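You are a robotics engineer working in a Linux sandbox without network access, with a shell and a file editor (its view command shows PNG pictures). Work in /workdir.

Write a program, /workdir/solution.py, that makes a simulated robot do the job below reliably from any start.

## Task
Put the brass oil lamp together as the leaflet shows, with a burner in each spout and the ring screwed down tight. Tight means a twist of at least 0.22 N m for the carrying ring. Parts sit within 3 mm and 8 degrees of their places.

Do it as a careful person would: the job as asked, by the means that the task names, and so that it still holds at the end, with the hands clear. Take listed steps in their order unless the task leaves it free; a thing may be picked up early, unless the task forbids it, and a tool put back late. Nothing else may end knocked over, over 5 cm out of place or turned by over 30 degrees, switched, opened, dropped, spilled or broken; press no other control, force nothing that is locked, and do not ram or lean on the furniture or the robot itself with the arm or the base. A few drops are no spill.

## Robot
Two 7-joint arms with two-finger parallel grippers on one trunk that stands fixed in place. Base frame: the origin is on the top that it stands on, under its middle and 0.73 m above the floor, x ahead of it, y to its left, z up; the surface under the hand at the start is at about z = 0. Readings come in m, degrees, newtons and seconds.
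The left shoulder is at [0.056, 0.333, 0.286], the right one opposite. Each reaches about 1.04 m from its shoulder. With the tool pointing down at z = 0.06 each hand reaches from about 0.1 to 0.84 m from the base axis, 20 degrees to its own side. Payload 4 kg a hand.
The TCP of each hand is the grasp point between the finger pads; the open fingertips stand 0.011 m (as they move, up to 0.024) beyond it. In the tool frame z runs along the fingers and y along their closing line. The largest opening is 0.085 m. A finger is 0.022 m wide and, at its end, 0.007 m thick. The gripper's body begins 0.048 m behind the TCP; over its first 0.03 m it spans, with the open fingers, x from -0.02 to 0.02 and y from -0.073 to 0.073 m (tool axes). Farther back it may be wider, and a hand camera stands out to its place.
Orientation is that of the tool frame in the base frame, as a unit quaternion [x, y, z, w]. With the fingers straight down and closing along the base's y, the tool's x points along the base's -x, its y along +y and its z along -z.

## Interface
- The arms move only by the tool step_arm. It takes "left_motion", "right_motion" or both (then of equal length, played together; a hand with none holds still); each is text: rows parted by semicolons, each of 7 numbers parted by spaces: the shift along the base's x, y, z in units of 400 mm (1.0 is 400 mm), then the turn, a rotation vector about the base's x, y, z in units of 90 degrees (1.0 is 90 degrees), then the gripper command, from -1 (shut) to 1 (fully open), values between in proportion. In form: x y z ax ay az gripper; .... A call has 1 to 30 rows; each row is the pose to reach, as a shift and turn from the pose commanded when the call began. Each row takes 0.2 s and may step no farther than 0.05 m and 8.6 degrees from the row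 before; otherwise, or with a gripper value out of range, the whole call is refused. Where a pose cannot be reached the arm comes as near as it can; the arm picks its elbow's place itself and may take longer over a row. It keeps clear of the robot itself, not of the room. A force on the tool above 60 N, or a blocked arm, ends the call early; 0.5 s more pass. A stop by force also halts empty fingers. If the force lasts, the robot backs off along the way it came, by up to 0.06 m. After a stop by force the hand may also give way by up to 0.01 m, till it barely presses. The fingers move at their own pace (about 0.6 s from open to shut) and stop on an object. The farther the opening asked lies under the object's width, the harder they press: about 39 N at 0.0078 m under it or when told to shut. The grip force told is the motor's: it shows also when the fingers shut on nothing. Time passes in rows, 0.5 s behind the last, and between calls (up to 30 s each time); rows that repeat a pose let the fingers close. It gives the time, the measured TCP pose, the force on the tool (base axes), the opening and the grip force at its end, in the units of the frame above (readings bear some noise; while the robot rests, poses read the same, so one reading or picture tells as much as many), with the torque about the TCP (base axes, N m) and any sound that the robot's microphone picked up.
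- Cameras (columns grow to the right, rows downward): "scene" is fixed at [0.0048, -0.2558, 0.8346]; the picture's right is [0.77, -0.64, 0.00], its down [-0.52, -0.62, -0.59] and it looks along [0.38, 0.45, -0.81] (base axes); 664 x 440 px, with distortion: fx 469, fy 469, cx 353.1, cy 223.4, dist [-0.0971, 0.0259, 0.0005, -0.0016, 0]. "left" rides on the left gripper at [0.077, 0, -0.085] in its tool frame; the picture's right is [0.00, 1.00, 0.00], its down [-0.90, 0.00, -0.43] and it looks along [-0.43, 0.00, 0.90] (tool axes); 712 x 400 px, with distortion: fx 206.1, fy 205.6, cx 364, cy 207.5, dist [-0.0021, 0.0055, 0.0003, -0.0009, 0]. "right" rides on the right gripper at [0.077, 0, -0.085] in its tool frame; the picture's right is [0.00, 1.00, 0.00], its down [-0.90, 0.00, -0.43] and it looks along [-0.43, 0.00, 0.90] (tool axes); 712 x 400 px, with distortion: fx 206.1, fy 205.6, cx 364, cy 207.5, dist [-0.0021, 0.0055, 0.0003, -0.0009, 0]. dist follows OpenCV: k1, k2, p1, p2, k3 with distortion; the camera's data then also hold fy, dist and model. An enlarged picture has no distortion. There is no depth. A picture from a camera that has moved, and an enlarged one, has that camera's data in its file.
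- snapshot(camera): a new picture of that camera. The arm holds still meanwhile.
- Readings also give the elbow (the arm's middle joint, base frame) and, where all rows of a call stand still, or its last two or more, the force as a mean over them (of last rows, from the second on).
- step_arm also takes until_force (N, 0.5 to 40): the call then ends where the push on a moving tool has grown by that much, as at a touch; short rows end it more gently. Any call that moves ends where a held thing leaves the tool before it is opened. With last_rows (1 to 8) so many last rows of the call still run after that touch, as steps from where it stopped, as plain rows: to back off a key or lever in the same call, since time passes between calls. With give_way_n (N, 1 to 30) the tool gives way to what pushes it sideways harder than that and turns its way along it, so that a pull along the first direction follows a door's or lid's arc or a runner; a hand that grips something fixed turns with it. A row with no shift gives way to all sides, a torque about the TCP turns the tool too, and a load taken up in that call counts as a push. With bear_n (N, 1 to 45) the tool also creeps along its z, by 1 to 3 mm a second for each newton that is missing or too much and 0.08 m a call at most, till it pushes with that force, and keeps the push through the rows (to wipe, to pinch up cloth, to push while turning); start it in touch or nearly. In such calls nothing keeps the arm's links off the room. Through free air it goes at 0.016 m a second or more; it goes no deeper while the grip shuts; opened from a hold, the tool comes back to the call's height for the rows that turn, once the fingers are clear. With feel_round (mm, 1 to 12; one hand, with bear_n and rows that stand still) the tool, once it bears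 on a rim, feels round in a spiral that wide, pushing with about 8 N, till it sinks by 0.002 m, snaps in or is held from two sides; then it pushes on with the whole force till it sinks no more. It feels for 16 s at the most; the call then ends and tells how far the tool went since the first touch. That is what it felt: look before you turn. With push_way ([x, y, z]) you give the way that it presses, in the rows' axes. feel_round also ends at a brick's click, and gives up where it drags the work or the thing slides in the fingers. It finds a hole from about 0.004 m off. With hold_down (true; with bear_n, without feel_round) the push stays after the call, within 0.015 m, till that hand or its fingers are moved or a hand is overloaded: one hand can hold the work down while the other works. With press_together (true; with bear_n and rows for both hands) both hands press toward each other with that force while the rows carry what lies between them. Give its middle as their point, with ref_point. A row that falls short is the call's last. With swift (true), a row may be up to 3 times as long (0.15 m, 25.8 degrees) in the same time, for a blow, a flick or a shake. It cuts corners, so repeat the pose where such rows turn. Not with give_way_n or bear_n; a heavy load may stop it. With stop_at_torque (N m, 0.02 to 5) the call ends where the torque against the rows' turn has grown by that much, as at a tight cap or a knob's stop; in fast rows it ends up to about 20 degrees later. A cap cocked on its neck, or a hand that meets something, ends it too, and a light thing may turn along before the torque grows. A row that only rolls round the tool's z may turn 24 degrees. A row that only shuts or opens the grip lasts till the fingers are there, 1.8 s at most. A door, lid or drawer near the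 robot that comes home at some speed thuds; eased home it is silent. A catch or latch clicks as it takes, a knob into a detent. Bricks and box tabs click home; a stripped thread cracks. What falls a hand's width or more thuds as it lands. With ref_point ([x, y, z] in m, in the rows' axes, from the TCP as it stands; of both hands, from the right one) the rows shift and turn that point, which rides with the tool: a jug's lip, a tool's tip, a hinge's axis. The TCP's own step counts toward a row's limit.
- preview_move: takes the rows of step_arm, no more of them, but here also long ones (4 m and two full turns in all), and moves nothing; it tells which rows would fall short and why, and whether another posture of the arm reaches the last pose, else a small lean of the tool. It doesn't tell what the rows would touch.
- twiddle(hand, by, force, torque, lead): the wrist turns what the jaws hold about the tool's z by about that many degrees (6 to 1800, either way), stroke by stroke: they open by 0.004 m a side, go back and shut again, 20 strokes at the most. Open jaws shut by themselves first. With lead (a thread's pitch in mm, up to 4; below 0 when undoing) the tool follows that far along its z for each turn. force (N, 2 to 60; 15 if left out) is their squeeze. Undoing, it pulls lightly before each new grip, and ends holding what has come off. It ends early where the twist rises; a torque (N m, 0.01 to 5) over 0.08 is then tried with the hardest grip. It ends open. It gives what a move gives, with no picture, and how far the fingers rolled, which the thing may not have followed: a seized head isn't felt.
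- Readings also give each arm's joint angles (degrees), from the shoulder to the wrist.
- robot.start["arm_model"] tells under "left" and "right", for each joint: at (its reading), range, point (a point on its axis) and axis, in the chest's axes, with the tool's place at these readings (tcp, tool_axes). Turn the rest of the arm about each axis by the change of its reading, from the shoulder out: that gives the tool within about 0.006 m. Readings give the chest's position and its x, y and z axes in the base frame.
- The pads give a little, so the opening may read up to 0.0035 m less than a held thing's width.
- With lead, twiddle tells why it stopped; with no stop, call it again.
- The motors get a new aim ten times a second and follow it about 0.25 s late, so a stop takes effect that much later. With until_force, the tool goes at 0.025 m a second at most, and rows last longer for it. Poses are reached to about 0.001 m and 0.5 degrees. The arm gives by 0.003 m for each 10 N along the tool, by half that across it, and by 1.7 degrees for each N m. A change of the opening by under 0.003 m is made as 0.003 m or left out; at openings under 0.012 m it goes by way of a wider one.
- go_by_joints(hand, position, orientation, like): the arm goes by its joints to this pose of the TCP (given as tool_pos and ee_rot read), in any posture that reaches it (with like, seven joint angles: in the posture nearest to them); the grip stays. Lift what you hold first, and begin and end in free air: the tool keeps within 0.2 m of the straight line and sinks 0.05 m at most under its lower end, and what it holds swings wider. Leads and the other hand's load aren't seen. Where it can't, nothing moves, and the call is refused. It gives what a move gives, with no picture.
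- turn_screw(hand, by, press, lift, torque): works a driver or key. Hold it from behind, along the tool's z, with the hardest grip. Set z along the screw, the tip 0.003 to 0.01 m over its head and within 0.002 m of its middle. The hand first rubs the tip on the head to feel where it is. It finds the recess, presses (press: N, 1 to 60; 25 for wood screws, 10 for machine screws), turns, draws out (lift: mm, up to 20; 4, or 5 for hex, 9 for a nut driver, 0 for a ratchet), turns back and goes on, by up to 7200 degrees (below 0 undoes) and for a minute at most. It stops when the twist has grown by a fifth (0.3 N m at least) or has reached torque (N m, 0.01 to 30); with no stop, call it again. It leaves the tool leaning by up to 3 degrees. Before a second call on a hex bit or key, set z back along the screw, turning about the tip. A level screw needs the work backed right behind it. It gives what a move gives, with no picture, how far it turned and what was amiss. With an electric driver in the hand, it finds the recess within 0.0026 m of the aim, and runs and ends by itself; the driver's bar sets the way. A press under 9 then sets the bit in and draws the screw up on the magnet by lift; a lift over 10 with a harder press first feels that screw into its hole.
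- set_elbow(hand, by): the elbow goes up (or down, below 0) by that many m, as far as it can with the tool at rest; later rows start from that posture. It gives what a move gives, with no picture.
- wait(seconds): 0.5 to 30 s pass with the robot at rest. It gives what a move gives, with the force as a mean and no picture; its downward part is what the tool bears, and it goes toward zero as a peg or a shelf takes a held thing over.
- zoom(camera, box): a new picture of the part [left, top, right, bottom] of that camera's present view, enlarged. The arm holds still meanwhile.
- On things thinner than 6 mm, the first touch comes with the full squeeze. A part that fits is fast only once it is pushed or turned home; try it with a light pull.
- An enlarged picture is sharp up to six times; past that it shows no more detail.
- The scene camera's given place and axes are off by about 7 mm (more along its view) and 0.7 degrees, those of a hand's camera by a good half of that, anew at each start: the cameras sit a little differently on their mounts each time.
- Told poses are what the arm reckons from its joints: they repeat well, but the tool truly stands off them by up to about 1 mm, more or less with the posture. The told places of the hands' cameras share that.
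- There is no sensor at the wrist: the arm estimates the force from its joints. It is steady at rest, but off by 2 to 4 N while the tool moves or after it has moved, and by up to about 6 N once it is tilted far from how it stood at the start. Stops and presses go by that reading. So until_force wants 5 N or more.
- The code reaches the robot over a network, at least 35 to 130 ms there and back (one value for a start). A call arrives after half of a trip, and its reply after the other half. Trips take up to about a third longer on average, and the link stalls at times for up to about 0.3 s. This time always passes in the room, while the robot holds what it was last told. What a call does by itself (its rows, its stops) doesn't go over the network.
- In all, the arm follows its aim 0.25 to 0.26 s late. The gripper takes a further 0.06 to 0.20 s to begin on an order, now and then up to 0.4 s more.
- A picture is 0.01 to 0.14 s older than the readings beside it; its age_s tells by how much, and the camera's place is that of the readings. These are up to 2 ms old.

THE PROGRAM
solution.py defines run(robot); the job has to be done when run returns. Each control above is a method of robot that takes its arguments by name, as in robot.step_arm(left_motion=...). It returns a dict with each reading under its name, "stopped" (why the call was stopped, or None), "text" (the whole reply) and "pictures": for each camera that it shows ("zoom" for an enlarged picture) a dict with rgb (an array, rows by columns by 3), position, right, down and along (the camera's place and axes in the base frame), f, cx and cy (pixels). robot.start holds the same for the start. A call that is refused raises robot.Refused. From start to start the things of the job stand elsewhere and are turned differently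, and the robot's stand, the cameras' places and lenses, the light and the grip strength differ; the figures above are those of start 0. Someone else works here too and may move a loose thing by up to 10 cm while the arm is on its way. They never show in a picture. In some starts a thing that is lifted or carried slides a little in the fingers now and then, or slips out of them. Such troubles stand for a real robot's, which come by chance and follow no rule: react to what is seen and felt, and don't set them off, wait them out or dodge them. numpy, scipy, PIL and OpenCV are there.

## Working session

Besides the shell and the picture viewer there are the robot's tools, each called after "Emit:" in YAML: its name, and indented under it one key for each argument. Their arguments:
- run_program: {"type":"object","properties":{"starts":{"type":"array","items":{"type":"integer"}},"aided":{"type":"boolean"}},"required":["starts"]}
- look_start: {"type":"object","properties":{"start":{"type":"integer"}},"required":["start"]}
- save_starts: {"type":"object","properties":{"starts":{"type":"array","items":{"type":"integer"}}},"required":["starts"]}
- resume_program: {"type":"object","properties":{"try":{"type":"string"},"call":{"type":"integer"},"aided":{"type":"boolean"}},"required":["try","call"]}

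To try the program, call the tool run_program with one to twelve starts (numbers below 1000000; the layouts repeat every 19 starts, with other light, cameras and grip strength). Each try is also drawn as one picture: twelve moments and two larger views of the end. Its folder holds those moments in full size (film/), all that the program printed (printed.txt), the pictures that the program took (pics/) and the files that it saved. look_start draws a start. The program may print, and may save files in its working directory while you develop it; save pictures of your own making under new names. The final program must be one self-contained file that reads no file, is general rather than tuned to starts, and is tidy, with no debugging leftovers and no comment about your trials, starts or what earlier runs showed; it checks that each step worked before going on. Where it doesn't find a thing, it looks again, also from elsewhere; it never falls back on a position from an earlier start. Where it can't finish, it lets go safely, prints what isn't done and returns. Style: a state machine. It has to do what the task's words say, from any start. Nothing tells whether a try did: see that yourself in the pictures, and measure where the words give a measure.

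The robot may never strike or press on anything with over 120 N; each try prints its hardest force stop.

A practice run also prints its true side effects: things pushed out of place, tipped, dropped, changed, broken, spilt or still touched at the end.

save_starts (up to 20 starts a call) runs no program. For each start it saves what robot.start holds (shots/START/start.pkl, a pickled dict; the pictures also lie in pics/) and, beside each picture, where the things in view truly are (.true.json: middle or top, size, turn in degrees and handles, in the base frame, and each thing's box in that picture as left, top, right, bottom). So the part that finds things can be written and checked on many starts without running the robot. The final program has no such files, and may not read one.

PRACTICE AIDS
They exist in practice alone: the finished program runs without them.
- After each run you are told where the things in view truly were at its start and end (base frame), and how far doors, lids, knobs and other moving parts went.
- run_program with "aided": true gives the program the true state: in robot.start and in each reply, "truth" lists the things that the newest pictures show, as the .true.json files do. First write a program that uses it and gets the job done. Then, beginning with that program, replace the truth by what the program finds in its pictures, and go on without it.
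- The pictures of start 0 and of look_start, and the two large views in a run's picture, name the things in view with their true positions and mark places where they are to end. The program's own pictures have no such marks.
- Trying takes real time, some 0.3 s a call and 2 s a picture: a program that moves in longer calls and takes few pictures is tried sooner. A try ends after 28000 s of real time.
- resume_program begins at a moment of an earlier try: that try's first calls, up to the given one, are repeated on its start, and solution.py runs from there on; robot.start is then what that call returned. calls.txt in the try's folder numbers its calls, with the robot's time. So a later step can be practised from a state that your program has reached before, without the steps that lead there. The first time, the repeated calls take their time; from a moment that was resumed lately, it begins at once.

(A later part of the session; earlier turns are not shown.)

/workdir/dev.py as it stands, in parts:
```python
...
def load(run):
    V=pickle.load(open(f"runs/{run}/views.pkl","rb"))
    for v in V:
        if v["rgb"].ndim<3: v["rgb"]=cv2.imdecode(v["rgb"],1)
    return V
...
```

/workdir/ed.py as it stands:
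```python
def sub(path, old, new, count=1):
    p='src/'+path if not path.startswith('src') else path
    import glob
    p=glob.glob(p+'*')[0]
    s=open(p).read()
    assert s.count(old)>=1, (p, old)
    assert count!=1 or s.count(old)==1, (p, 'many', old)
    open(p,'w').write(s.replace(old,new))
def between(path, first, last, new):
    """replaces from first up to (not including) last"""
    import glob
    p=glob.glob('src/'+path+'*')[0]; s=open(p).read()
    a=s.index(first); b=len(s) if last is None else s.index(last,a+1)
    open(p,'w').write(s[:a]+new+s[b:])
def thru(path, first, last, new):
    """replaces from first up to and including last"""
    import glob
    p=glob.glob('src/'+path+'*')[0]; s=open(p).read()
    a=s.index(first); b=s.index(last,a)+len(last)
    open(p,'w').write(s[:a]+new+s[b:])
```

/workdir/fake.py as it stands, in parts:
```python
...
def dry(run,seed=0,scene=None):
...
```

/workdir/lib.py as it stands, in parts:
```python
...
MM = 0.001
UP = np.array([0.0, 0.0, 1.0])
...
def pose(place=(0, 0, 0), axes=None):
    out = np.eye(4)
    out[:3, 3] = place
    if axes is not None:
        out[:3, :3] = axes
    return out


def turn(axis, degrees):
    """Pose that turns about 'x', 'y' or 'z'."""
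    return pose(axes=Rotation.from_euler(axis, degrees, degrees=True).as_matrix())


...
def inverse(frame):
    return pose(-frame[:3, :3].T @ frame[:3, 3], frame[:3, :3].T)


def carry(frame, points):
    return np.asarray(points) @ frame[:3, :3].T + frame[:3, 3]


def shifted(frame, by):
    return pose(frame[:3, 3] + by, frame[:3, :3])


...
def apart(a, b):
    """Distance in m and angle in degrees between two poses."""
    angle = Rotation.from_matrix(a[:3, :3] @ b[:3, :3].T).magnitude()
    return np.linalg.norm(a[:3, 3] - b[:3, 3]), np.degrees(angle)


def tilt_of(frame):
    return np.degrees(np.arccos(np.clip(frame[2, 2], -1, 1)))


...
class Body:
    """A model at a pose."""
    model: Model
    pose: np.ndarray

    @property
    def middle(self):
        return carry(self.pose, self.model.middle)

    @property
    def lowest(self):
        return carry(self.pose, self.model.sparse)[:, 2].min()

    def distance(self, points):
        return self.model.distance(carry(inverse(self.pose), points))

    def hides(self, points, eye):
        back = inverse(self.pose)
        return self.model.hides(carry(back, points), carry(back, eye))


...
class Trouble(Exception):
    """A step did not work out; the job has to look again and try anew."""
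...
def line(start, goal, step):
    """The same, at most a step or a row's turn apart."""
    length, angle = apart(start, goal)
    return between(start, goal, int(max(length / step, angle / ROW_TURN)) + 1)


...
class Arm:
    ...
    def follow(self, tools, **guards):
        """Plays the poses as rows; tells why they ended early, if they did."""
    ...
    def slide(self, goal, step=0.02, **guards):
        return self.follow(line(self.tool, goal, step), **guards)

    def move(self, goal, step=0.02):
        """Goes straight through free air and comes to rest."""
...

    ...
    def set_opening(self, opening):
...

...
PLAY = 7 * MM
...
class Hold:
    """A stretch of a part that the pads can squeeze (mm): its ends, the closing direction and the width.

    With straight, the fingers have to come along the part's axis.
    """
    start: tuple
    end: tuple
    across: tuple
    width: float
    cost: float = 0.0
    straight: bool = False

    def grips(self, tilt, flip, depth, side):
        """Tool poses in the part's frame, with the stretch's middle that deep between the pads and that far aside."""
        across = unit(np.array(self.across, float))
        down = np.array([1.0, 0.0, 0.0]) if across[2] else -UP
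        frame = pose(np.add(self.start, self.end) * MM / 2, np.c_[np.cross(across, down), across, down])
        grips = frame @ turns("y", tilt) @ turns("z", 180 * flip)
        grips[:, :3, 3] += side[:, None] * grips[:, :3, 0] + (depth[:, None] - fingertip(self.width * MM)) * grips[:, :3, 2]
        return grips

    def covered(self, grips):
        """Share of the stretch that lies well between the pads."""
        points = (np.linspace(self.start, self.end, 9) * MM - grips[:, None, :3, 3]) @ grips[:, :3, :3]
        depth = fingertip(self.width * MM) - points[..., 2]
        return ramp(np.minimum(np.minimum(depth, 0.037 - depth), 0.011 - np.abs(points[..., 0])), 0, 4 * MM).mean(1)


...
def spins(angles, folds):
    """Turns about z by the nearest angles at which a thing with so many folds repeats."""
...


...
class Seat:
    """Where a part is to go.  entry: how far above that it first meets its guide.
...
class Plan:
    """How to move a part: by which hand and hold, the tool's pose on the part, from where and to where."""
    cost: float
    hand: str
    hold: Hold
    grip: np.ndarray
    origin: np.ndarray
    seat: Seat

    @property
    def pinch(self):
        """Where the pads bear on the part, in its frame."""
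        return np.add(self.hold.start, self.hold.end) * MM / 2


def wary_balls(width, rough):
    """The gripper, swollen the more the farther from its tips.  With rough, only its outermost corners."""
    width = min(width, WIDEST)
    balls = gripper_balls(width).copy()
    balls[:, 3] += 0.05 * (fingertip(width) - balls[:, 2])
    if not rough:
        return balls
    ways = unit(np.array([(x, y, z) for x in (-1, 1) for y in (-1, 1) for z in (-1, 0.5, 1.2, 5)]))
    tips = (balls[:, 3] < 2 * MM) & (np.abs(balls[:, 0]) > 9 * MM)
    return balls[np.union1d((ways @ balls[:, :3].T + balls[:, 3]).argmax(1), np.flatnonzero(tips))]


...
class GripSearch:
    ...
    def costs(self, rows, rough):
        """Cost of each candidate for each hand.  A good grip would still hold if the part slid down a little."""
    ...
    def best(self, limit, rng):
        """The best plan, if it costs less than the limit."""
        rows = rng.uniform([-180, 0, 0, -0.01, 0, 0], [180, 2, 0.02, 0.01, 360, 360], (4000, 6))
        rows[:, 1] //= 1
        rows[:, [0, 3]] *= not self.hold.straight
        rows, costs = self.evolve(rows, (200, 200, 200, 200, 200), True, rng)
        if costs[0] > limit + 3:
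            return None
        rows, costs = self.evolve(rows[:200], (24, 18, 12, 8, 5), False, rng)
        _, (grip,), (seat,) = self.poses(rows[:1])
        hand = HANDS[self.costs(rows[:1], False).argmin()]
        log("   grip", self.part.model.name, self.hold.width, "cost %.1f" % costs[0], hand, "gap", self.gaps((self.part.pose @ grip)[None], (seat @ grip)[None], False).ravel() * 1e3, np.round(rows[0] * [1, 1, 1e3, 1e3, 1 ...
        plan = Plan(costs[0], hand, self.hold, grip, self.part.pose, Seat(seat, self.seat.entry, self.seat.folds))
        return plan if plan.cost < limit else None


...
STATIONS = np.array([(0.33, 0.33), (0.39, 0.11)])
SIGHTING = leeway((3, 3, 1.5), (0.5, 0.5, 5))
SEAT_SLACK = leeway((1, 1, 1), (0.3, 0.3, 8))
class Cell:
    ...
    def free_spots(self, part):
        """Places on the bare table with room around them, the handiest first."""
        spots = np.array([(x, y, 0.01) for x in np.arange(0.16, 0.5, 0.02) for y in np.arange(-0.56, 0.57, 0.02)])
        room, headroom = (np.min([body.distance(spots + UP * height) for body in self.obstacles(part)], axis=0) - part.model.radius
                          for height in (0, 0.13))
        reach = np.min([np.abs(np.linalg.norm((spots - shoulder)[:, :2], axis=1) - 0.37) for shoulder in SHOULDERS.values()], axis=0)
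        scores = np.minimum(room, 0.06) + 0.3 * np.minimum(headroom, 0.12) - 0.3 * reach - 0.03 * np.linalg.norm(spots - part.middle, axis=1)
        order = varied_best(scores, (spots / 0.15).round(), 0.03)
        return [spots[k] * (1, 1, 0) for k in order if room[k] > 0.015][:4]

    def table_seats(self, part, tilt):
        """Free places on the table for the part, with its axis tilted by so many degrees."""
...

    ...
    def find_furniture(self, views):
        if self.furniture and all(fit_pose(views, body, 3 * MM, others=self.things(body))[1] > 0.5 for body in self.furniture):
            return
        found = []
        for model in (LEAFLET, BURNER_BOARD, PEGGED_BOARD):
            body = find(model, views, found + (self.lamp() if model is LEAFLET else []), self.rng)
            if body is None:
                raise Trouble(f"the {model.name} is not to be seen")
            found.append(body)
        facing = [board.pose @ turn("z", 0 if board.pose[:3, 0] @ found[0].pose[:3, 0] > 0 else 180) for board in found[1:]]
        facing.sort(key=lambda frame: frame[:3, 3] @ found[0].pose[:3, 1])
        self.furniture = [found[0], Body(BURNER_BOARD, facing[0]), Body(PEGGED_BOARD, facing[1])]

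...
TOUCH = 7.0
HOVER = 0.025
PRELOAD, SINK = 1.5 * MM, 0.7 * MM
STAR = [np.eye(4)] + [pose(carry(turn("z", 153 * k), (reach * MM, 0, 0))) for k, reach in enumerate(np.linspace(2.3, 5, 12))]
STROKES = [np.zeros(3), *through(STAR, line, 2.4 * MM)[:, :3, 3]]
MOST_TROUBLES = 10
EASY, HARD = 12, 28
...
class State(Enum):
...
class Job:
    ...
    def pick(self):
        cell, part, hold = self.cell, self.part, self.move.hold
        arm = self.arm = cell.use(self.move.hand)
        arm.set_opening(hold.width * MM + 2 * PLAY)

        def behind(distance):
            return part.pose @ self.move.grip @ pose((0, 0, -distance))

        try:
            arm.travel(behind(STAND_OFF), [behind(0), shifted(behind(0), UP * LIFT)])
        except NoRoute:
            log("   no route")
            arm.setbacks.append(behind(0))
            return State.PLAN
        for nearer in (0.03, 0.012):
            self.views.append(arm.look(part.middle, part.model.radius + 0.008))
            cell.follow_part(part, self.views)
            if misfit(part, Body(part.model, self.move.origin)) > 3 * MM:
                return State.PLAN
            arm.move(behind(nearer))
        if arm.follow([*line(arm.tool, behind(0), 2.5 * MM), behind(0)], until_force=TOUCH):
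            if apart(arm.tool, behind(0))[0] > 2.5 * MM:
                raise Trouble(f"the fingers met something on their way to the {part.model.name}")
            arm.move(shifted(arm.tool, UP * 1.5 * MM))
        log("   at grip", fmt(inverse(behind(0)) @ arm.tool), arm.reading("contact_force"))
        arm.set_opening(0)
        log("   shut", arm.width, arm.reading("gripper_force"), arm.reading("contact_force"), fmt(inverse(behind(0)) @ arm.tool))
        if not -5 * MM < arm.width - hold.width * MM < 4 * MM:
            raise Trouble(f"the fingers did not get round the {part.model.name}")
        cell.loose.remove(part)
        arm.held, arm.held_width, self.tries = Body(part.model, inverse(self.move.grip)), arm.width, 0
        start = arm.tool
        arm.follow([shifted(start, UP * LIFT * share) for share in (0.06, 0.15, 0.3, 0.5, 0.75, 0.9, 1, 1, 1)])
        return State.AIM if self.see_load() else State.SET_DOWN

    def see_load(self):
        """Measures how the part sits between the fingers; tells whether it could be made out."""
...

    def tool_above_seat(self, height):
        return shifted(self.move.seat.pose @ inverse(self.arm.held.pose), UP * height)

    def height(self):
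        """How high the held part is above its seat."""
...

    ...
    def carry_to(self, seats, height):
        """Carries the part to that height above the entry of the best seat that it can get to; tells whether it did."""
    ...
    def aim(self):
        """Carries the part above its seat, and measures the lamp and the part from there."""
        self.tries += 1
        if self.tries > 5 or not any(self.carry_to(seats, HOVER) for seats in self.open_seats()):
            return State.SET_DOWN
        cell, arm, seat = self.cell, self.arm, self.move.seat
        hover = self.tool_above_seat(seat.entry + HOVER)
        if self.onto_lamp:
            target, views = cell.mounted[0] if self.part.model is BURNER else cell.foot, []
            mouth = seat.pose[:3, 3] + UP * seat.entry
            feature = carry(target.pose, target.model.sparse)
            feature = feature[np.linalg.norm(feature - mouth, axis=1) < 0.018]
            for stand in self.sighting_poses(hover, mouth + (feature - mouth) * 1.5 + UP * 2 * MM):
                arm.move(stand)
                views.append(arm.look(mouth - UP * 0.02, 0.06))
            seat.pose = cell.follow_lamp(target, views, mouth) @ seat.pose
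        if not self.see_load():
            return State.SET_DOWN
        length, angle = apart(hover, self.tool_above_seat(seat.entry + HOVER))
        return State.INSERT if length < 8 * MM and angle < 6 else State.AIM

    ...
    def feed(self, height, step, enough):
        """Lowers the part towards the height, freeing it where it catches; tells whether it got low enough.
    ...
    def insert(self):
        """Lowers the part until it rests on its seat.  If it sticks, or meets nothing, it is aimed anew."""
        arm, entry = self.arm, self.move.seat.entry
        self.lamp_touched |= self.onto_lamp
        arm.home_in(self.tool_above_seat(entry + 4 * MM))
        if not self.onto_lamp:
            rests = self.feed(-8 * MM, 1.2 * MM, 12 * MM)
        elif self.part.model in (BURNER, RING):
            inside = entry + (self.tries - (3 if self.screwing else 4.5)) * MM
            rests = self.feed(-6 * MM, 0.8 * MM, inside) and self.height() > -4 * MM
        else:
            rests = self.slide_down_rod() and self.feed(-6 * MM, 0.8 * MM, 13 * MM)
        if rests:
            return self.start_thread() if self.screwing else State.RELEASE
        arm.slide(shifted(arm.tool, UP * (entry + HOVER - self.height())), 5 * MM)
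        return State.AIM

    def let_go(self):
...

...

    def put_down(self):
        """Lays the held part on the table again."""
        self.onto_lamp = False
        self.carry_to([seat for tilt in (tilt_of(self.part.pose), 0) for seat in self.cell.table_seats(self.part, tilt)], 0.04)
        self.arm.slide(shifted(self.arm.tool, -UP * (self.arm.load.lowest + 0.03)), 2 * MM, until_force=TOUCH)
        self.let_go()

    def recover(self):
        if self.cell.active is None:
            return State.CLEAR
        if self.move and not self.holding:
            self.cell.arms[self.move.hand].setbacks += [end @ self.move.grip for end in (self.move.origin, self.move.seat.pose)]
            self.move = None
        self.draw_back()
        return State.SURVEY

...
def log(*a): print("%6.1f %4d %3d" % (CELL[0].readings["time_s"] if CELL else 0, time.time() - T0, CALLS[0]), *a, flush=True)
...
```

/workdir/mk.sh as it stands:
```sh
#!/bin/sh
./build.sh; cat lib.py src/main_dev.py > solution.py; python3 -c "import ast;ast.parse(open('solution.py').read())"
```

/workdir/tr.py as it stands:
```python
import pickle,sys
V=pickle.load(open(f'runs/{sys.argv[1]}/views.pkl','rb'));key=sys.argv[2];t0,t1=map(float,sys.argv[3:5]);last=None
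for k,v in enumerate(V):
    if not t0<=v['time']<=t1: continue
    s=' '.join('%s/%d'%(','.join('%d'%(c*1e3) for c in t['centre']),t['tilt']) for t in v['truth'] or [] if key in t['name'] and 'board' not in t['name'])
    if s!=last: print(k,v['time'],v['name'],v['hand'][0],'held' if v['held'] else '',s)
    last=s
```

View /tmp/a.png

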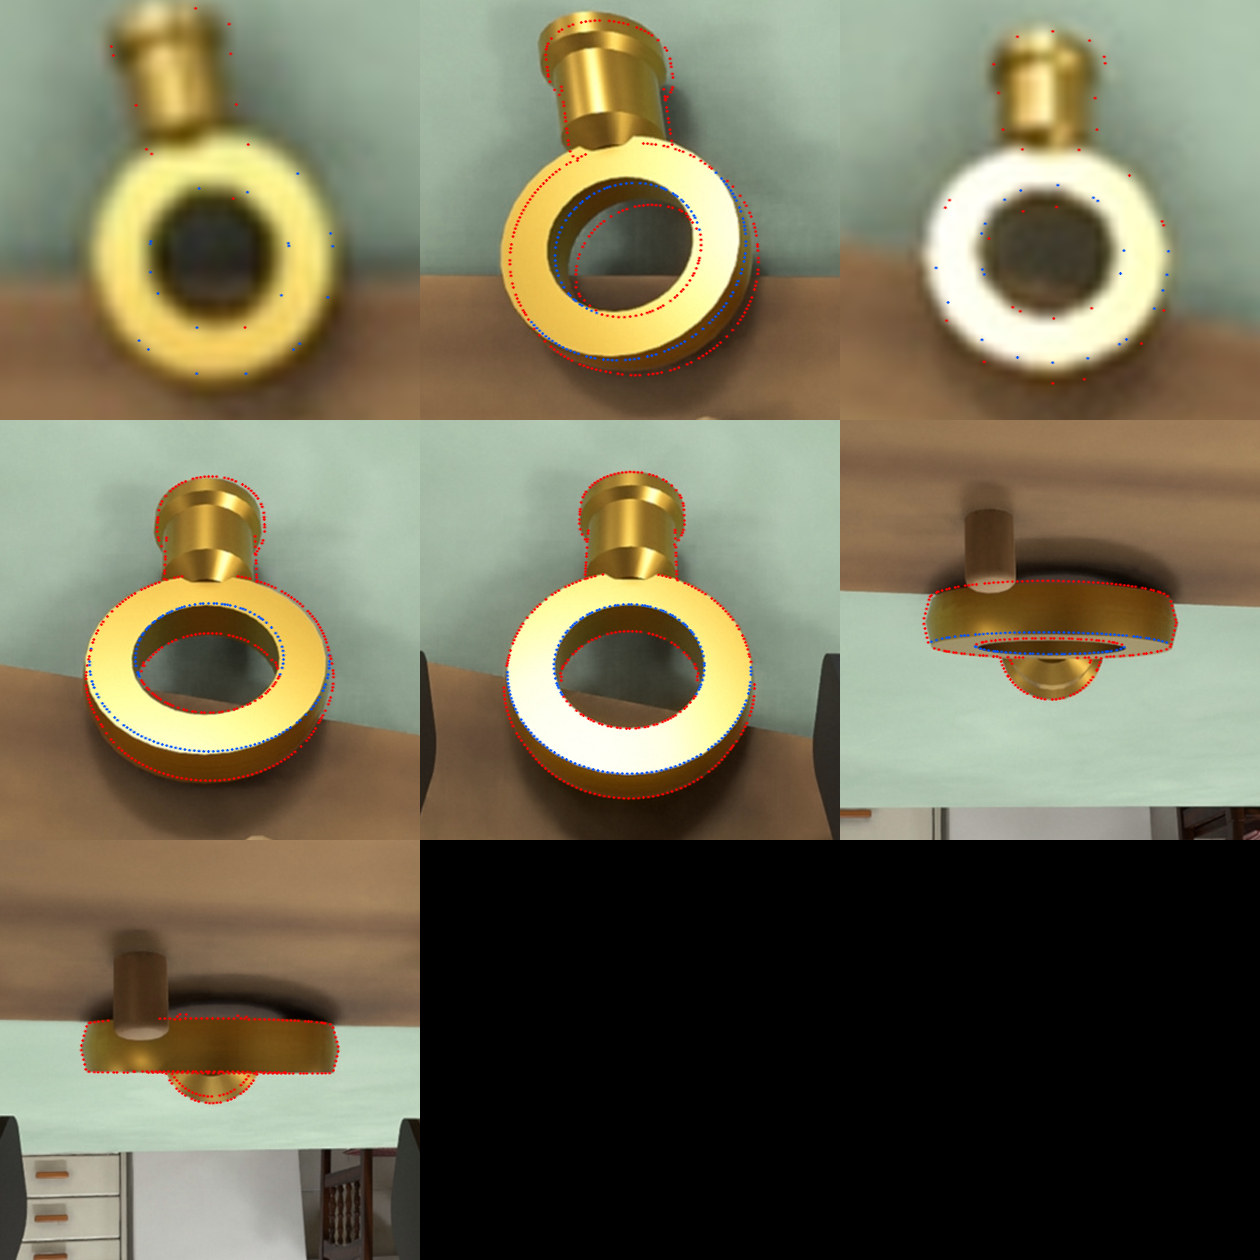

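```bash
cd /workdir; python - <<'E'
import re,glob,numpy as np
for d in sorted(glob.glob('runs/03[478]_*')):
    out=[]
    for l in open(d+'/log.txt'):
        m=re.search(r'^\s*([\d.]+).*in hand (.*?) ([\d.]+) \[(.*?)\] mm \[(.*?)\] deg',l)
        if m:
            s=np.array(m[4].split(),float);a=np.array(m[5].split(),float)
            if np.linalg.norm(s)>2.5 or np.linalg.norm(a)>4: out.append('%s@%d %.0fmm %.0f°(%s)'%(m[2][:4],float(m[1]),np.linalg.norm(s),np.linalg.norm(a),m[3]))
        if 'slipped' in l: out.append('DROP@%s'%l.split()[0])
    print(d[5:],'; '.join(out))
E
python tr.py 038_start19 ring 850 900; sed -n 130,392p src/m3_vision.py
```

```text
034_start0 burn@225 13mm 28°(0.90); burn@241 1mm 8°(0.90); burn@534 3mm 20°(0.80); DROP@545.4
034_start10 burn@561 4mm 4°(1.00); shad@835 11mm 1°(0.81)
034_start12 
034_start4 
034_start6 ring@1138 7mm 6°(0.90)
034_start7 
034_start8 
034_start9 font@152 5mm 1°(0.96); font@311 17mm 1°(0.95); burn@611 3mm 0°(0.83); DROP@741.0; DROP@1196.5; DROP@Not
037_start24 font@139 3mm 1°(0.94)
037_start26 
037_start28 
037_start32 shad@662 3mm 4°(0.88); shad@712 4mm 2°(0.96)
037_start33 
037_start34 font@129 5mm 1°(0.94); DROP@622.4
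037_start35 DROP@141.2; ring@935 5mm 0°(0.89)
037_start37 
038_start19 font@135 3mm 4°(0.92); shad@696 1mm 5°(0.87); ring@791 1mm 6°(0.99); ring@865 23mm 0°(0.63); DROP@874.7
038_start20 shad@633 2mm 10°(0.92); shad@646 0mm 4°(0.89); DROP@747.2; ring@853 3mm 3°(0.93)
038_start21 
038_start22 
038_start23 DROP@505.1; DROP@584.3
038_start25 
038_start27 
038_start29 ring@812 4mm 2°(0.95)
163 850.2 PICK r  421,-241,31/0
167 865.7 PICK r held 418,-244,34/1
168 883.0 SURVEY r  480,242,8/98
    kind = 0.25 * np.maximum(inner, outer) * creases + outline[:, None] * np.maximum(inner - outer, 0)
    score = ramp(change / level, 0.004, 0.03) * kind * peak * view.shows(lines, 2)
    best = np.argsort(-score, axis=1)[:, :4]
    before, at, after = (np.take_along_axis(change, np.clip(best + k, 0, len(steps) - 1), 1) for k in (-1, 0, 1))
    offsets = steps[best] + 0.25 * (after - before) / np.maximum(2 * at - before - after, 1e-6)
    local = (world - view.eye) @ view.camera[:3, :3]
    pull = np.c_[normals, -np.einsum("ij,ij->i", normals, local[:, :2]) / local[:, 2]] * view.f / local[:, 2:]
    pull = pull @ view.camera[:3, :3].T @ body.pose[:3, :3]
    slopes = np.c_[pull, np.cross(carry(inverse(body.pose), world), pull)]
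    out = Matches(slopes, offsets, np.take_along_axis(score, best, 1), outline, scale)
    out.keep = keep
    return out


def solve_matches(matches, slopes, reach, stiffness, pull):
    """Step that brings the predicted edges onto the pictured ones, against a spring."""
    offsets, scores = (np.concatenate([getattr(m, k) for m in matches]) for k in ("offsets", "scores"))
    scale = np.concatenate([np.full(len(m.scores), m.scale) for m in matches])
    slopes = np.concatenate(slopes)
    step = np.zeros(len(pull))
    for width in np.geomspace(reach, reach / 4, 7):
        width = np.maximum(width * scale, 1.0)[:, None]
        misses = offsets - (slopes @ step)[:, None]
        likely = scores * np.exp(-0.5 * (misses / width) ** 2)
        weights = likely * likely.max(1, keepdims=True) / (likely.sum(1, keepdims=True) + 1e-6) / (4 + width ** 2)
        information = (slopes * weights.sum(1)[:, None]).T @ slopes + stiffness
        step = np.linalg.solve(information, slopes.T @ (weights * offsets).sum(1) + pull)
    return step


def agreement(matches):
    """Share of the predicted outline that has a pictured edge right on it."""
    hits = [((np.abs(m.offsets) < max(1.5, 0.3 * MM * m.scale)) & (m.scores > 0.05)).any(1)[m.outline] for m in matches]
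    hits = np.concatenate(hits)
    return hits.mean() if len(hits) >= 12 else 0.0


def leeway(shifts, turns):
    """How far a fit may stray: along three axes (mm) and about them (degrees)."""
    return np.r_[np.multiply(shifts, np.ones(3)) * MM, np.radians(turns) * np.ones(3)]


LOOSE, FIXED = leeway(15, 20), leeway(0.001, 0.0001)
ON_TABLE = leeway((20, 20, 1), (0.01, 0.01, 10))
FIRM = leeway((0.6, 0.8, 0.6), (0.4, 1.0, 0.4))
SLIPPED = [leeway((0.7, 0.8, 4), (1, 4, spin)) for spin in (1, 6)]
LOST, FAIR, SURE = 0.45, 0.6, 0.82
SWELL = 0.2 * MM


def fit_pose(views, body, reach, slack=None, others=(), frame=None, sway=None):
    """Moves the body onto its edges in the views, straying by about slack in the frame.  Also gives the agreement.

    Each view may show the body a little aside, a little larger or smaller, and with swollen edges.
    With sway, the views come from one camera, whose mount may be off by about so much and is corrected too.
    """
    slack = (ON_TABLE if body.model.stands else LOOSE) if slack is None else slack
    frame = pose(body.middle) if frame is None else frame
    ways = [np.c_[view.camera[:3, :2], (body.middle - view.eye) / body.model.radius] for view in views]
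    doubts = np.ravel([(view.doubt, view.doubt, SWELL, SWELL) for view in views])
    stiffness = np.diag(np.r_[slack, FIXED if sway is None else sway, doubts] ** -2.0)
    home, change, offsets = inverse(frame) @ body.pose, np.eye(4), np.zeros((len(views), 4))

    def matched(reach):
        return [match_edges(view, Body(body.model, shifted(frame @ change @ home, way @ offset[:3])), reach, others)
                for view, way, offset in zip(views, ways, offsets)]

    for now in np.geomspace(reach, 0.5 * MM, 3 + int(np.log2(reach / MM + 1) * 1.5)):
        matches, slopes, back = matched(now), [], inverse(frame @ change @ home)
        for k, (view, match) in enumerate(zip(views, matches)):
            own = np.zeros((len(match.slopes), len(views), 4))
            own[:, k] = np.c_[match.slopes[:, :3] @ back[:3, :3] @ ways[k], match.outline * match.scale]
            slopes.append(np.c_[match.slopes @ adjoint(back @ frame), -match.slopes @ adjoint(back @ view.camera),
                                own.reshape(-1, offsets.size)])
        strayed = np.r_[step_of(change), step_of(views[0].mount) * (sway is not None), offsets.ravel()]
        step = solve_matches(matches, slopes, now, stiffness, -stiffness @ strayed)
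        change, offsets = twist(step[:6]) @ change, offsets + step[12:].reshape(-1, 4) * (1, 1, 1, 0)
        for view in views if sway is not None else ():
            view.remount(view.mount @ twist(step[6:12]))
    return Body(body.model, frame @ change @ home), agreement(matched(0.5 * MM))


def best_fit(views, guesses, reach, slack=None, others=(), frame=None, enough=SURE):
    """Tries the guesses in turn until one fits well."""
    fits = []
    for guess in guesses:
        fits.append(fit_pose(views, guess, reach, slack, others, frame))
        if fits[-1][1] > enough:
            break
    return max(fits, key=lambda fit: fit[1])


def fit_load(view, load, pinch, rng):
    """Fits a held part, which may have slid down or swung about the pinch, whose y is the closing line."""
    seen, agrees = fit_pose([view], load, 2 * MM, FIRM, frame=pinch)
    frame, angular = pinch @ turn("y", np.degrees(np.arctan2(-pinch[2, 0], -pinch[2, 2]))), bool(load.model.folds)
    slides = [pose((0, 0, depth * MM)) for depth in (3, 6, 9, 12)]
    swings = [pose((rng.normal() * MM, 0, spread * rng.uniform(-3, 16) * MM)) @ turn("y", spread ** 3 * rng.normal() * 18)
              @ turn("z", rng.normal() * 6 * angular) for spread in np.linspace(0.3, 1, 30)]
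    best, merit = (seen, agrees), agrees
    for slip, enough in [(slide, 0.97) for slide in slides] + [(swing, 0.85) for swing in swings]:
        if merit > enough:
            break
        guess = Body(load.model, frame @ slip @ inverse(frame) @ load.pose)
        slid, better = fit_pose([view], guess, 3 * MM, SLIPPED[angular], frame=frame)
        before, after = (carry(body.pose, load.model.sparse) for body in (seen, slid))
        shown = np.linalg.norm(np.cross(after - before, unit(before - view.eye)), axis=1).max()
        swing = np.degrees(np.arccos(np.clip(seen.pose[:3, 2] @ slid.pose[:3, 2], -1, 1)))
        doubt = 0 if shown < 1.5 * MM else 0.25 * (1 - agrees) + 0.012 * max(swing - 1.5, 0) + 0.002 * shown / MM
        if better - doubt > merit and (better > FAIR or not doubt):
            best, merit = (slid if doubt else seen, better), better - doubt
    return best


def brass_share(views, body, others, slack=0.0):
    """How much of the body shows as brass, where it has nothing before it and no other brass behind; nan if unseen."""
    points = carry(body.pose, body.model.sparse)
    points, hits = points[::1 + len(points) // 150], []
    for view in views:
        shown = view.shows(view.project(points), 4)
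        for other in [*others, *view.blockers]:
            beyond = 2 if other in others and other.model.stuff == "brass" else 1
            shown[shown] = ~other.hides(view.eye + beyond * (points[shown] - view.eye), view.eye)
        columns, rows = view.project(points[shown]).round().astype(int).T
        size = 5 + 2 * int(slack * view.scale(body.middle))
        hits += list(cv2.dilate(view.masks["brass"], np.ones((size, size), np.uint8))[rows, columns] > 0.4)
    return np.mean(hits) if len(hits) > 0.3 * len(points) else np.nan


# ---------------------------------------------------------------- finding things

TABLE_AREA = np.array([[0.02, -0.62], [0.78, 0.62]])


def silhouette(view, bodies):
    mask = np.zeros(view.size[::-1], np.uint8)
    for body in bodies:
        for piece in (piece for solid in body.model.solids for piece in solid.pieces()):
            pixels = view.project(carry(body.pose, piece)).clip(-2e4, 2e4)
            cv2.fillConvexPoly(mask, cv2.convexHull(np.round(pixels).astype(np.int32)), 1)
    return mask


class Evidence:
    """For each view, how far every pixel lies from stuff that the known bodies do not account for."""

    def __init__(self, views, stuff, known):
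        self.views, self.gaps = views, []
        for view in views:
            carried = [blocker for blocker in view.blockers if isinstance(blocker, Body)]
            covered = cv2.dilate(silhouette(view, [*known, *carried]), np.ones((7, 7), np.uint8)) > 0
            seen = view.masks[stuff] > 0.4
            gaps = cv2.distanceTransform((~seen | covered).astype(np.uint8), cv2.DIST_L2, 3) * view.eye[2] / view.f
            gaps[covered & seen] = gaps[[0, -1]] = gaps[:, [0, -1]] = -1
            self.gaps.append(np.minimum(gaps, 1).astype(np.float32))

    def at(self, points, tolerance):
        """How well the views bear out stuff at these points, 0 to 1.  It takes two views to be sure."""
        total = count = 0
        for view, gaps in zip(self.views, self.gaps):
            pixels = (view.project(points) + 0.5).clip(0, view.size - 1).astype(np.int32)
            gap = gaps[pixels[..., 1], pixels[..., 0]]
            total, count = total + (gap >= 0) / (1 + np.square(gap / tolerance)), count + (gap >= 0)
        return (total + 0.3 * np.maximum(2 - count, 0)) / np.maximum(count, 2)

    def seeds(self, model, count, area, rng):
        """Random resting poses that put some point of the model where the stuff is seen: axes and places."""
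        tilts = rng.uniform(0, 180, count) * (rng.random(count) < (0 if model.stands else 0.8))
        spins = rng.uniform(0, 360, (2, count))
        axes = Rotation.from_euler("ZYZ", np.c_[spins[0], tilts, spins[1]], degrees=True).as_matrix()
        points = rng.permutation(model.sparse)[:64] @ np.swapaxes(axes, 1, 2)
        anchors = points[np.arange(count), rng.integers(64, size=count)]
        lifts = 0 if model.stands else rng.choice([0, 0.008, 0.016], count) - points[..., 2].min(1)
        heights, spots = anchors[:, 2] + lifts, np.full((count, 3), -1.0)
        for k, (view, gaps) in enumerate(zip(self.views, self.gaps)):
            rays = view.rays(np.argwhere(gaps == 0)[:, ::-1])
            rays = rays[within(view.eye - view.eye[2] * rays / rays[:, 2:], area + [[-0.05], [0.05]])]
            if len(rays):
                own = slice(k, None, len(self.views))
                rays = rng.choice(rays, len(spots[own]))
                spots[own] = view.eye + rays * ((heights[own] - view.eye[2]) / rays[:, 2])[:, None]
        good = within(spots - anchors, area) & (self.at(spots, 4 * MM) > 0.7)
        return axes[good], (spots - anchors)[good]


def within(points, area):
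    return ((points[..., :2] > area[0]) & (points[..., :2] < area[1])).all(-1)


def varied_best(scores, kinds, penalty):
    """Order of falling score, where each further one of a kind counts for less."""
    order = np.argsort(-scores)
    kinds = np.unique(kinds[order], axis=0, return_inverse=True)[1].ravel()
    by_kind = np.argsort(kinds, kind="stable")
    ranks = np.empty(len(order))
    ranks[by_kind] = np.arange(len(order)) - np.searchsorted(kinds[by_kind], kinds[by_kind])
    return order[np.argsort(penalty * np.log1p(ranks) - scores[order])]


def likely_poses(evidence, model, area, rng):
    """Poses that lie best within the evidence, by random search."""
    axes, places = evidence.seeds(model, 30000, area, rng)
    if not len(axes):
        return []
    samples = rng.permutation(model.sparse)[:100]
    free = np.array([1, 1, 0, 0, 0, 1]) if model.stands else np.ones(6)

    def scored(axes, places, count, tolerance):
        points = samples[:count] @ np.swapaxes(axes, -1, -2) + places[..., None, :]
        scores = evidence.at(points, tolerance).mean(-1)
        if model.beside is not None:
            scores -= 0.5 * evidence.at(model.beside @ np.swapaxes(axes, -1, -2) + places[..., None, :], 2 * MM).mean(-1)
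        return scores + 20 * np.minimum(points[..., 2].min(-1) + 3 * MM, 0)

    scores = scored(axes, places, 24, 0.15 * model.radius)
    for keep, spread in zip(np.geomspace(500, 50, 12).astype(int), np.geomspace(0.15, 0.03, 12)):
        kinds = np.c_[(places + axes @ model.middle)[:, :2] / 0.05, axes[:, :, 2] * 1.2].round()
        order = varied_best(scores, kinds, 0.04)[:keep]
        axes, places = axes[order], places[order]
        steps = rng.normal(size=(len(axes), 10, 6)) * free * spread * np.repeat([0.7 * model.radius, 1.3], 3)
        steps[:, 0] = 0
        turned = Rotation.from_rotvec(steps[..., 3:].reshape(-1, 3)).as_matrix().reshape(-1, 10, 3, 3) @ axes[:, None]
        moved = places[:, None] + steps[..., :3] + (axes[:, None] - turned) @ model.middle
        scores = scored(turned, moved, 40 if keep > 150 else 100, max(spread * model.radius, 1.5 * MM))
        best = np.arange(len(axes)), scores.argmax(1)
        axes, places, scores = turned[best], moved[best], scores[best]
    return [Body(model, pose(places[k], axes[k])) for k in np.argsort(-scores)]


def misfit(body, other):
    """How far, at most, the one body's surface lies from the other's."""
    return other.distance(carry(body.pose, body.model.sparse)).max()


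def around(body, reach):
    return body.middle[:2] + [[-reach], [reach]]


def best_match(model, evidence, known, rng, area):
    fits, tried = [(None, 0)], []
    for guess in likely_poses(evidence, model, area, rng):
        if len(fits) > 10 or fits[-1][1] > SURE:
            break
        if all(misfit(guess, other) > 0.12 * model.radius for other in tried):
            body, agrees = fit_pose(evidence.views, guess, 0.02 * model.radius ** 0.5, others=known)
            cover = evidence.at(carry(body.pose, model.sparse), 2 * MM).mean()
            if DEBUG: print('   ', model.name, body.middle * 1e3, '%.0f' % tilt_of(body.pose), '%.2f %.2f' % (agrees, cover))
            tried += [guess, body]
            fits.append((body, agrees * ramp(cover, 0.3, 0.45)))
    return max(fits, key=lambda fit: fit[1])


def find(model, views, known, rng, area=TABLE_AREA):
    """The best match for one more thing of this model in the views, or None."""
    evidence = Evidence(views, model.stuff, known)
    fits = [best_match(model, evidence, known, rng, area)]
    if 0 < fits[0][1] < SURE:
        fits.append(best_match(model, evidence, known, rng, around(fits[0][0], 0.5 * model.radius + 0.015)))
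    body, agrees = max(fits, key=lambda fit: fit[1])
    return body if agrees > 0.5 else None


DEBUG = False
```

```bash
cd /workdir; export PYTHONPATH=$PYTHONPATH:/workdir; cp -r src src_038; cat > /tmp/e.py <<'E'
from ed import *
sub('m6','''        """Places on the bare table with room around them, the handiest first."""
        spots = np.array([(x, y, 0.01) for x in np.arange(0.16, 0.5, 0.02) for y in np.arange(-0.56, 0.57, 0.02)])
''','''        """Places on the bare table, well in from its ends and with room around them; the handiest first."""
        across = self.furniture[0].pose[1, 3] + np.arange(-TABLE_USED, TABLE_USED + 0.01, 0.02)
        spots = np.array([(x, y, 0.01) for x in np.arange(0.16, 0.5, 0.02) for y in across if abs(y) < 0.57])
''')
sub('m6','''SIGHTING = leeway''','''TABLE_USED = 0.46
SIGHTING = leeway''')
sub('m6','''            found.append(body)
''','''            found.append(Body(model, shifted(body.pose, -UP * body.pose[2, 3])))
''')
sub('m7','''            rests = self.feed(-8 * MM, 1.2 * MM, 12 * MM)
''','''            rests = self.feed(-9 * MM, 1.2 * MM, 12 * MM) and self.height() > -7 * MM
''')
between('m7','''        if arm.follow([*line(arm.tool, behind(0), 2.5 * MM), behind(0)], until_force=TOUCH):''','''        log("   at grip"''','''        self.reach_round(behind(0))
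''')
sub('m7','''        return State.AIM if self.see_load() else State.SET_DOWN

''','''        if not self.holds_well():
            self.lay_down()
            raise Trouble(f"the {part.model.name} did not sit well in the fingers")
        return State.AIM

    def reach_round(self, grip):
        """Slides the open fingers round the part; a little higher where they graze something."""
        arm = self.arm
        for raised in (0, 2 * MM, 4 * MM):
            goal = shifted(grip, UP * raised)
            if not arm.follow([*line(arm.tool, goal, 2.5 * MM), goal], until_force=TOUCH):
                return
            nearly = apart(arm.tool, goal)[0] < 2.5 * MM
            arm.move(shifted(arm.tool, UP * 1.5 * MM))
            if nearly:
                return
        raise Trouble(f"the fingers met something on their way to the {self.part.model.name}")

''')
sub('m7','''    def tool_above_seat(self, height):''','''    def holds_well(self):
        """Whether the part shows between the fingers, not far from where they took it."""
        pinch, planned = self.move.pinch, inverse(self.move.grip)
        return self.see_load() and np.linalg.norm(carry(self.arm.held.pose, pinch) - carry(planned, pinch)) < MOST_SLIDE

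    def tool_above_seat(self, height):''')
sub('m7','''        if not self.see_load():
            return State.SET_DOWN
        length''','''        if not self.holds_well():
            return State.SET_DOWN
        length''')
sub('m7','''HOVER = 0.025
''','''HOVER = 0.025
MOST_SLIDE = 15 * MM
''')
between('m7','''    def put_down(self):''','''    def recover(self):''','''    def lay_down(self):
        """Lowers the held part where it is, and lets go."""
        self.arm.slide(shifted(self.arm.tool, -UP * (self.arm.load.lowest + 0.03)), 2 * MM, until_force=TOUCH)
        self.let_go()

    def put_down(self):
        """Lays the held part on a free spot of the table."""
        self.onto_lamp = False
        self.carry_to([seat for tilt in (tilt_of(self.part.pose), 0) for seat in self.cell.table_seats(self.part, tilt)], 0.04)
        self.lay_down()

''')
between('m5','''    cost: float
    hand: str''','''def wary_balls''','''    cost: float
    hand: str
    width: float
    grip: np.ndarray
    pinch: np.ndarray
    origin: np.ndarray
    seat: Seat


''')
sub('m5','''    """How to move a part: by which hand and hold, the tool's pose on the part, from where and to where."""''','''    """How to move a part: by which hand, from where and to where.

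    grip and pinch are the tool's pose and the spot where the pads bear, in the part's frame; width is the part's there.
    """''')
sub('m5','''        plan = Plan(costs[0], hand, self.hold, grip, self.part.pose, Seat(seat, self.seat.entry, self.seat.folds))
''','''        pinch = carry(spins(rows[:1, 4], self.part.model.folds)[0], self.hold.middle)
        plan = Plan(costs[0], hand, self.hold.width * MM, grip, pinch, self.part.pose, Seat(seat, self.seat.entry, self.seat.folds))
''')
sub('m5','''    def grips(self, tilt''','''    @property
    def middle(self):
        return np.add(self.start, self.end) * MM / 2

    def grips(self, tilt''')
sub('m5','pose(np.add(self.start, self.end) * MM / 2, np.c_','pose(self.middle, np.c_')
sub('m7','''        cell, part, hold = self.cell, self.part, self.move.hold
''','''        cell, part, width = self.cell, self.part, self.move.width
''')
sub('m7','arm.set_opening(hold.width * MM + 2 * PLAY)','arm.set_opening(width + 2 * PLAY)')
sub('m7','arm.width - hold.width * MM < 4','arm.width - width < 4')
sub('m7','MOST_TROUBLES = 10','MOST_TROUBLES = 14')
E
python /tmp/e.py; ./mk.sh; grep -n "\.hold\b" fake.py src/m[679]*.py; cat fake.py | head -70
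```

```text
fake.py:24:        s.r[hand+'_width']=w if w>1e-4 else s.job.move.hold.width*MM-MM
"""kinematic dry run of the whole job from the first CHOOSE of a run"""
from dev import *
import lib,sys,time,collections
class Fake:
    class Refused(Exception): pass
    def __init__(s,r): s.r=dict(r);s.start=s.r;s.job=None
    def put(s,hand,q,T=None):
        F,pl,_=linkage(hand,q[None]);T=F[0] if T is None else T
        s.r.update({f'{hand}_joint angles':q,f'{hand}_tool_pos':T[:3,3]-s.job.cell.arms[hand].bias,f'{hand}_ee_rot':Rotation.from_matrix(T[:3,:3]).as_quat(),f'{hand}_elbow':pl[0,3]})
    def step_arm(s,**a):
        hand='left' if 'left_motion' in a else 'right';arm=s.job.cell.arms[hand];T=arm.tool
        rows=np.array([r.split() for r in a[hand+'_motion'].split(';')],float)
        tools=[pose(T[:3,3]+r[:3]*.4,Rotation.from_rotvec(r[3:6]*90,degrees=True).as_matrix()@T[:3,:3]) for r in rows]
        for p,q in zip([T]+tools,tools):
            l,g=apart(p,q);assert l<0.05 and g<8.6 or 1 and print('LONG ROW',l,g) is None
        path=through([T,T]+tools,between,3);tr=track(hand,arm.reading('joint angles'),path[None])[0]
        bad=np.flatnonzero(np.isnan(tr[3:,0]));k=bad[0]+2 if len(bad) else len(tr)-1
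        if arm.held: STAT['carry rows']+=len(rows);STAT['top']=max(STAT['top'],int(path[:,2,3].max()*1e3))
        if not a.get('until_force') and len(rows)>2:
            c=clearance(path[::2],arm.balls(),arm.obstacles())
            if c.min()<min(c[0],c[-1],0)-2*MM: print('COLLISION',TAG[0],c.min(),c[0],c[-1]);STAT['collision']+=1
        s.put(hand,tr[k] if np.isfinite(tr[k,0]) else arm.reading('joint angles'),path[k])
        w=(rows[-1,6]+1)/2*WIDEST
        s.r[hand+'_width']=w if w>1e-4 else s.job.move.hold.width*MM-MM
        s.r['time_s']+=0.5+0.2*len(rows)
        return dict(s.r,stopped=None)
    def go_by_joints(s,hand,position,orientation,like):
        STAT['jump held' if s.job.cell.arms[hand].held else 'jump']+=1
        s.put(hand,np.array(like),pose(position,Rotation.from_quat(orientation).as_matrix()));s.r['time_s']+=7;return dict(s.r,stopped=None)
STAT=collections.Counter()
class Dummy:
    def __init__(s,arm): s.eye=(arm.tool@LENS)[:3,3]
Arm.look=lambda s,*a,**k:Dummy(s)
Cell.check_surroundings=lambda *a:None
Cell.follow_part=lambda *a:None
Cell.follow_lamp=lambda *a:np.eye(4)
Cell.inspect=lambda s,part:s.close_views(s.use_for(part),part,2)
Cell.read_lamp=lambda s,arm:s.close_views(arm,s.foot,3)
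Cell.survey=lambda s,x:[(s.use(a.hand).rise(),[a.travel(shifted(pointing(180),(x,y*a.side,HIGH))) for x,y in STATIONS]) for a in sorted(s.arms.values(),key=lambda arm:arm is not s.active)]
Job.see_load=lambda s:True
Job.sighting_poses=lambda s,h,f:[h]
lib.fit_pose=lambda views,body,*a,**k:(body,1.0)
def lower(s,h,step): s.arm.slide(shifted(s.arm.tool,UP*(max(h,5*MM if s.screwing else 0)-s.height())),0.01,until_force=7)
Job.lower=lower
def screw(s):
    arm=s.arm;print('ring wrist',round(arm.wrist));s.tight=True;s.cell.mounted[-1].pose=s.cell.seats(RING)[0].pose;arm.set_opening(RING_OPENING);arm.back_out(0.07);return State.CHECK
Job.screw=screw
def dry(run,seed=0,scene=None):
    keys=[k for k in pickle.load(open(f'runs/{run}/marks.pkl','rb')) if k[1]=='CHOOSE']
    j=mark(run,*keys[0]);f=Fake(j.cell.readings);f.job=j;j.cell.robot=f;j.cell.rng=np.random.default_rng(seed)
    for k,v in Cell(f).__dict__.items(): j.cell.__dict__.setdefault(k,v)
    for k,v in Job(f).__dict__.items(): j.__dict__.setdefault(k,v)
    for a in j.cell.arms.values():
        for k,v in Arm(j.cell,a.hand).__dict__.items(): a.__dict__.setdefault(k,v)
    # settle rough poses onto the truth
    V=pickle.load(open(f'runs/{run}/views.pkl','rb'))
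    for b in j.cell.loose:
        if b.model is BURNER and V[0]['truth']:
            t=truth_of(V[0],'burner',b.middle);R=turn('z',j.cell.rng.uniform(0,360))@turn('y',t['tilt'])
            b.pose=shifted(R,np.array(t['centre'])-R[:3,:3]@BURNER.middle)
    if scene: scene(j)
    lib.CELL[:]=[j.cell];STAT.clear();out=sys.stdout;t=time.time();lib.checkpoint=lambda *a:None
    sys.stdout=open(f'/tmp/dry_{run}_{seed}.txt','w')
    try: j.run(State.CHOOSE)
    finally: sys.stdout.close();sys.stdout=out
    print(run,seed,'%ds real %ds sim'%(time.time()-t,f.r['time_s']),len(j.cell.mounted),dict(STAT),j.troubles,flush=True)
if __name__=='__main__':
    for a in sys.argv[1:]:
        run,_,seed=a.partition(':');dry(run,int(seed or 0))
```

```bash
cd /workdir; export PYTHONPATH=$PYTHONPATH:/workdir; sed -i 's/s.job.move.hold.width\*MM-MM/s.job.move.width-MM/' fake.py; cat > /tmp/ud.py <<'E'
from fake import *
def flip(tilts):
    def scene(j):
        for b in j.cell.loose:
            if b.model.name in tilts:
                R=turn('z',j.cell.rng.uniform(0,360))@turn('y',tilts[b.model.name][0])@turn('z',tilts[b.model.name][1]);c=Body(b.model,R)
                spot=j.cell.free_spots(b)[0]
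                b.pose=shifted(R,spot-np.r_[c.middle[:2],c.lowest])
    return scene
dry('038_start22',1,flip({'font':(180,0),'dome':(180,0)}))
dry('038_start20',2,flip({'font':(160,45),'shade holder':(110,90),'dome':(110,0)}))
E
python /tmp/ud.py & python fake.py 038_start23 038_start22; wait; grep -h "plan \|TROUBLE" /tmp/dry_038_start22_1.txt /tmp/dry_038_start20_2.txt /tmp/dry_038_start23_0.txt | cut -c1-120
```

```text
038_start23 0 33s real 577s sim 6 {'carry rows': 290, 'top': 285} ['choose: no shade holder is to be seen', 'choose: no shade holder is to be seen', 'choose: no shade holder is to be seen', 'choose: no shade holder is to be seen', 'choose: no shade holder is to be seen', 'choose: no shade holder is to be seen', 'choose: no shade holder is to be seen', 'choose: no shade holder is to be seen', 'choose: no shade holder is to be seen', 'choose: no shade holder is to be seen', 'choose: no shade holder is to be seen', 'choose: no shade holder is to be seen', 'choose: no shade holder is to be seen', 'choose: no shade holder is to be seen']
038_start22 1 120s real 713s sim 8 {'carry rows': 662, 'top': 346, 'jump': 4} []
038_start22 0 95s real 649s sim 8 {'carry rows': 513, 'top': 433, 'jump': 7, 'jump held': 1} []
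038_start20 2 35s real 593s sim 8 {'carry rows': 539, 'top': 305, 'jump': 3} []
  95.2    4   0 plan font False left 4.2 [297.   560.01  76.  ] 90
 127.0    8   0 plan font True left 2.0 [338.12 121.24 100.31] 0
 180.6   74   0 plan burner False left 6.1 [343.   540.01   8.  ] 90
 222.5   77   0 plan burner True left 7.3 [385.15 168.26 124.31] 0
 293.1   81   0 plan burner True left 5.5 [291.1  168.26 124.31] 0
 357.6   86   0 plan burner True right 2.6 [291.1   74.22 124.31] 0
 404.9   90   0 plan burner True right 3.8 [385.15  74.22 124.31] 0
 462.6   99   0 plan dome False left 7.3 [360.   520.01  21.04] 90
 500.9  103   0 plan dome True left 2.1 [338.12 121.24 146.31] 0
 574.1  107   0 plan shade holder True right 2.6 [338.12 121.24 186.31] 0
 624.9  115   0 plan ring False right 9.3 [ 360.   -299.99    0.  ] 0
 656.3  118   0 plan ring True right 2.8 [338.12 121.24 210.31] 0
  86.7  126   0 plan font False left 1.8 [397.   309.07  56.5 ] 90
 123.5  128   0 plan font True left 2.9 [ 354.29 -140.81  100.2 ] 0
 186.1  132   0 plan burner True right 3.3 [ 362.97 -206.75  124.2 ] 0
 237.9  135   0 plan burner True right 3.4 [ 420.23 -132.13  124.2 ] 0
 293.0  138   0 plan burner True right 3.7 [345.61 -74.88 124.2 ] 0
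 349.3  142   0 plan burner True right 4.7 [ 288.36 -149.49  124.2 ] 0
 400.5  145   0 plan dome True right 3.0 [ 354.29 -140.81  146.2 ] 0
 462.9  148   0 plan shade holder True right 5.5 [ 354.29 -140.81  186.2 ] 0
 514.5  152   0 plan ring False right 5.4 [ 360.   -550.93    0.  ] 0
 547.7  154   0 plan ring True right 0.4 [ 354.29 -140.81  210.2 ] 0
  98.6    2   0 plan font True left 1.9 [311.59 101.78 100.43] 0
 147.4    7   0 plan burner True right 3.3 [311.59  35.28 124.43] 0
 198.4   11   0 plan burner True right 2.3 [378.09 101.78 124.43] 0
 252.7   16   0 plan burner True left 3.9 [311.59 168.28 124.43] 0
 306.7   20   0 plan burner True left 2.4 [245.09 101.78 124.43] 0
 349.0   24   0 plan dome True left 0.8 [311.59 101.78 146.43] 0
 393.3   25   0 TROUBLE no shade holder is to be seen
 409.9   26   0 TROUBLE no shade holder is to be seen
 423.3   27   0 TROUBLE no shade holder is to be seen
 436.7   27   0 TROUBLE no shade holder is to be seen
 450.5   28   0 TROUBLE no shade holder is to be seen
 463.9   28   0 TROUBLE no shade holder is to be seen
 477.7   29   0 TROUBLE no shade holder is to be seen
 491.1   30   0 TROUBLE no shade holder is to be seen
 504.9   30   0 TROUBLE no shade holder is to be seen
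 518.3   31   0 TROUBLE no shade holder is to be seen
 531.7   32   0 TROUBLE no shade holder is to be seen
 545.5   32   0 TROUBLE no shade holder is to be seen
 558.9   33   0 TROUBLE no shade holder is to be seen
 572.7   33   0 TROUBLE no shade holder is to be seen
```

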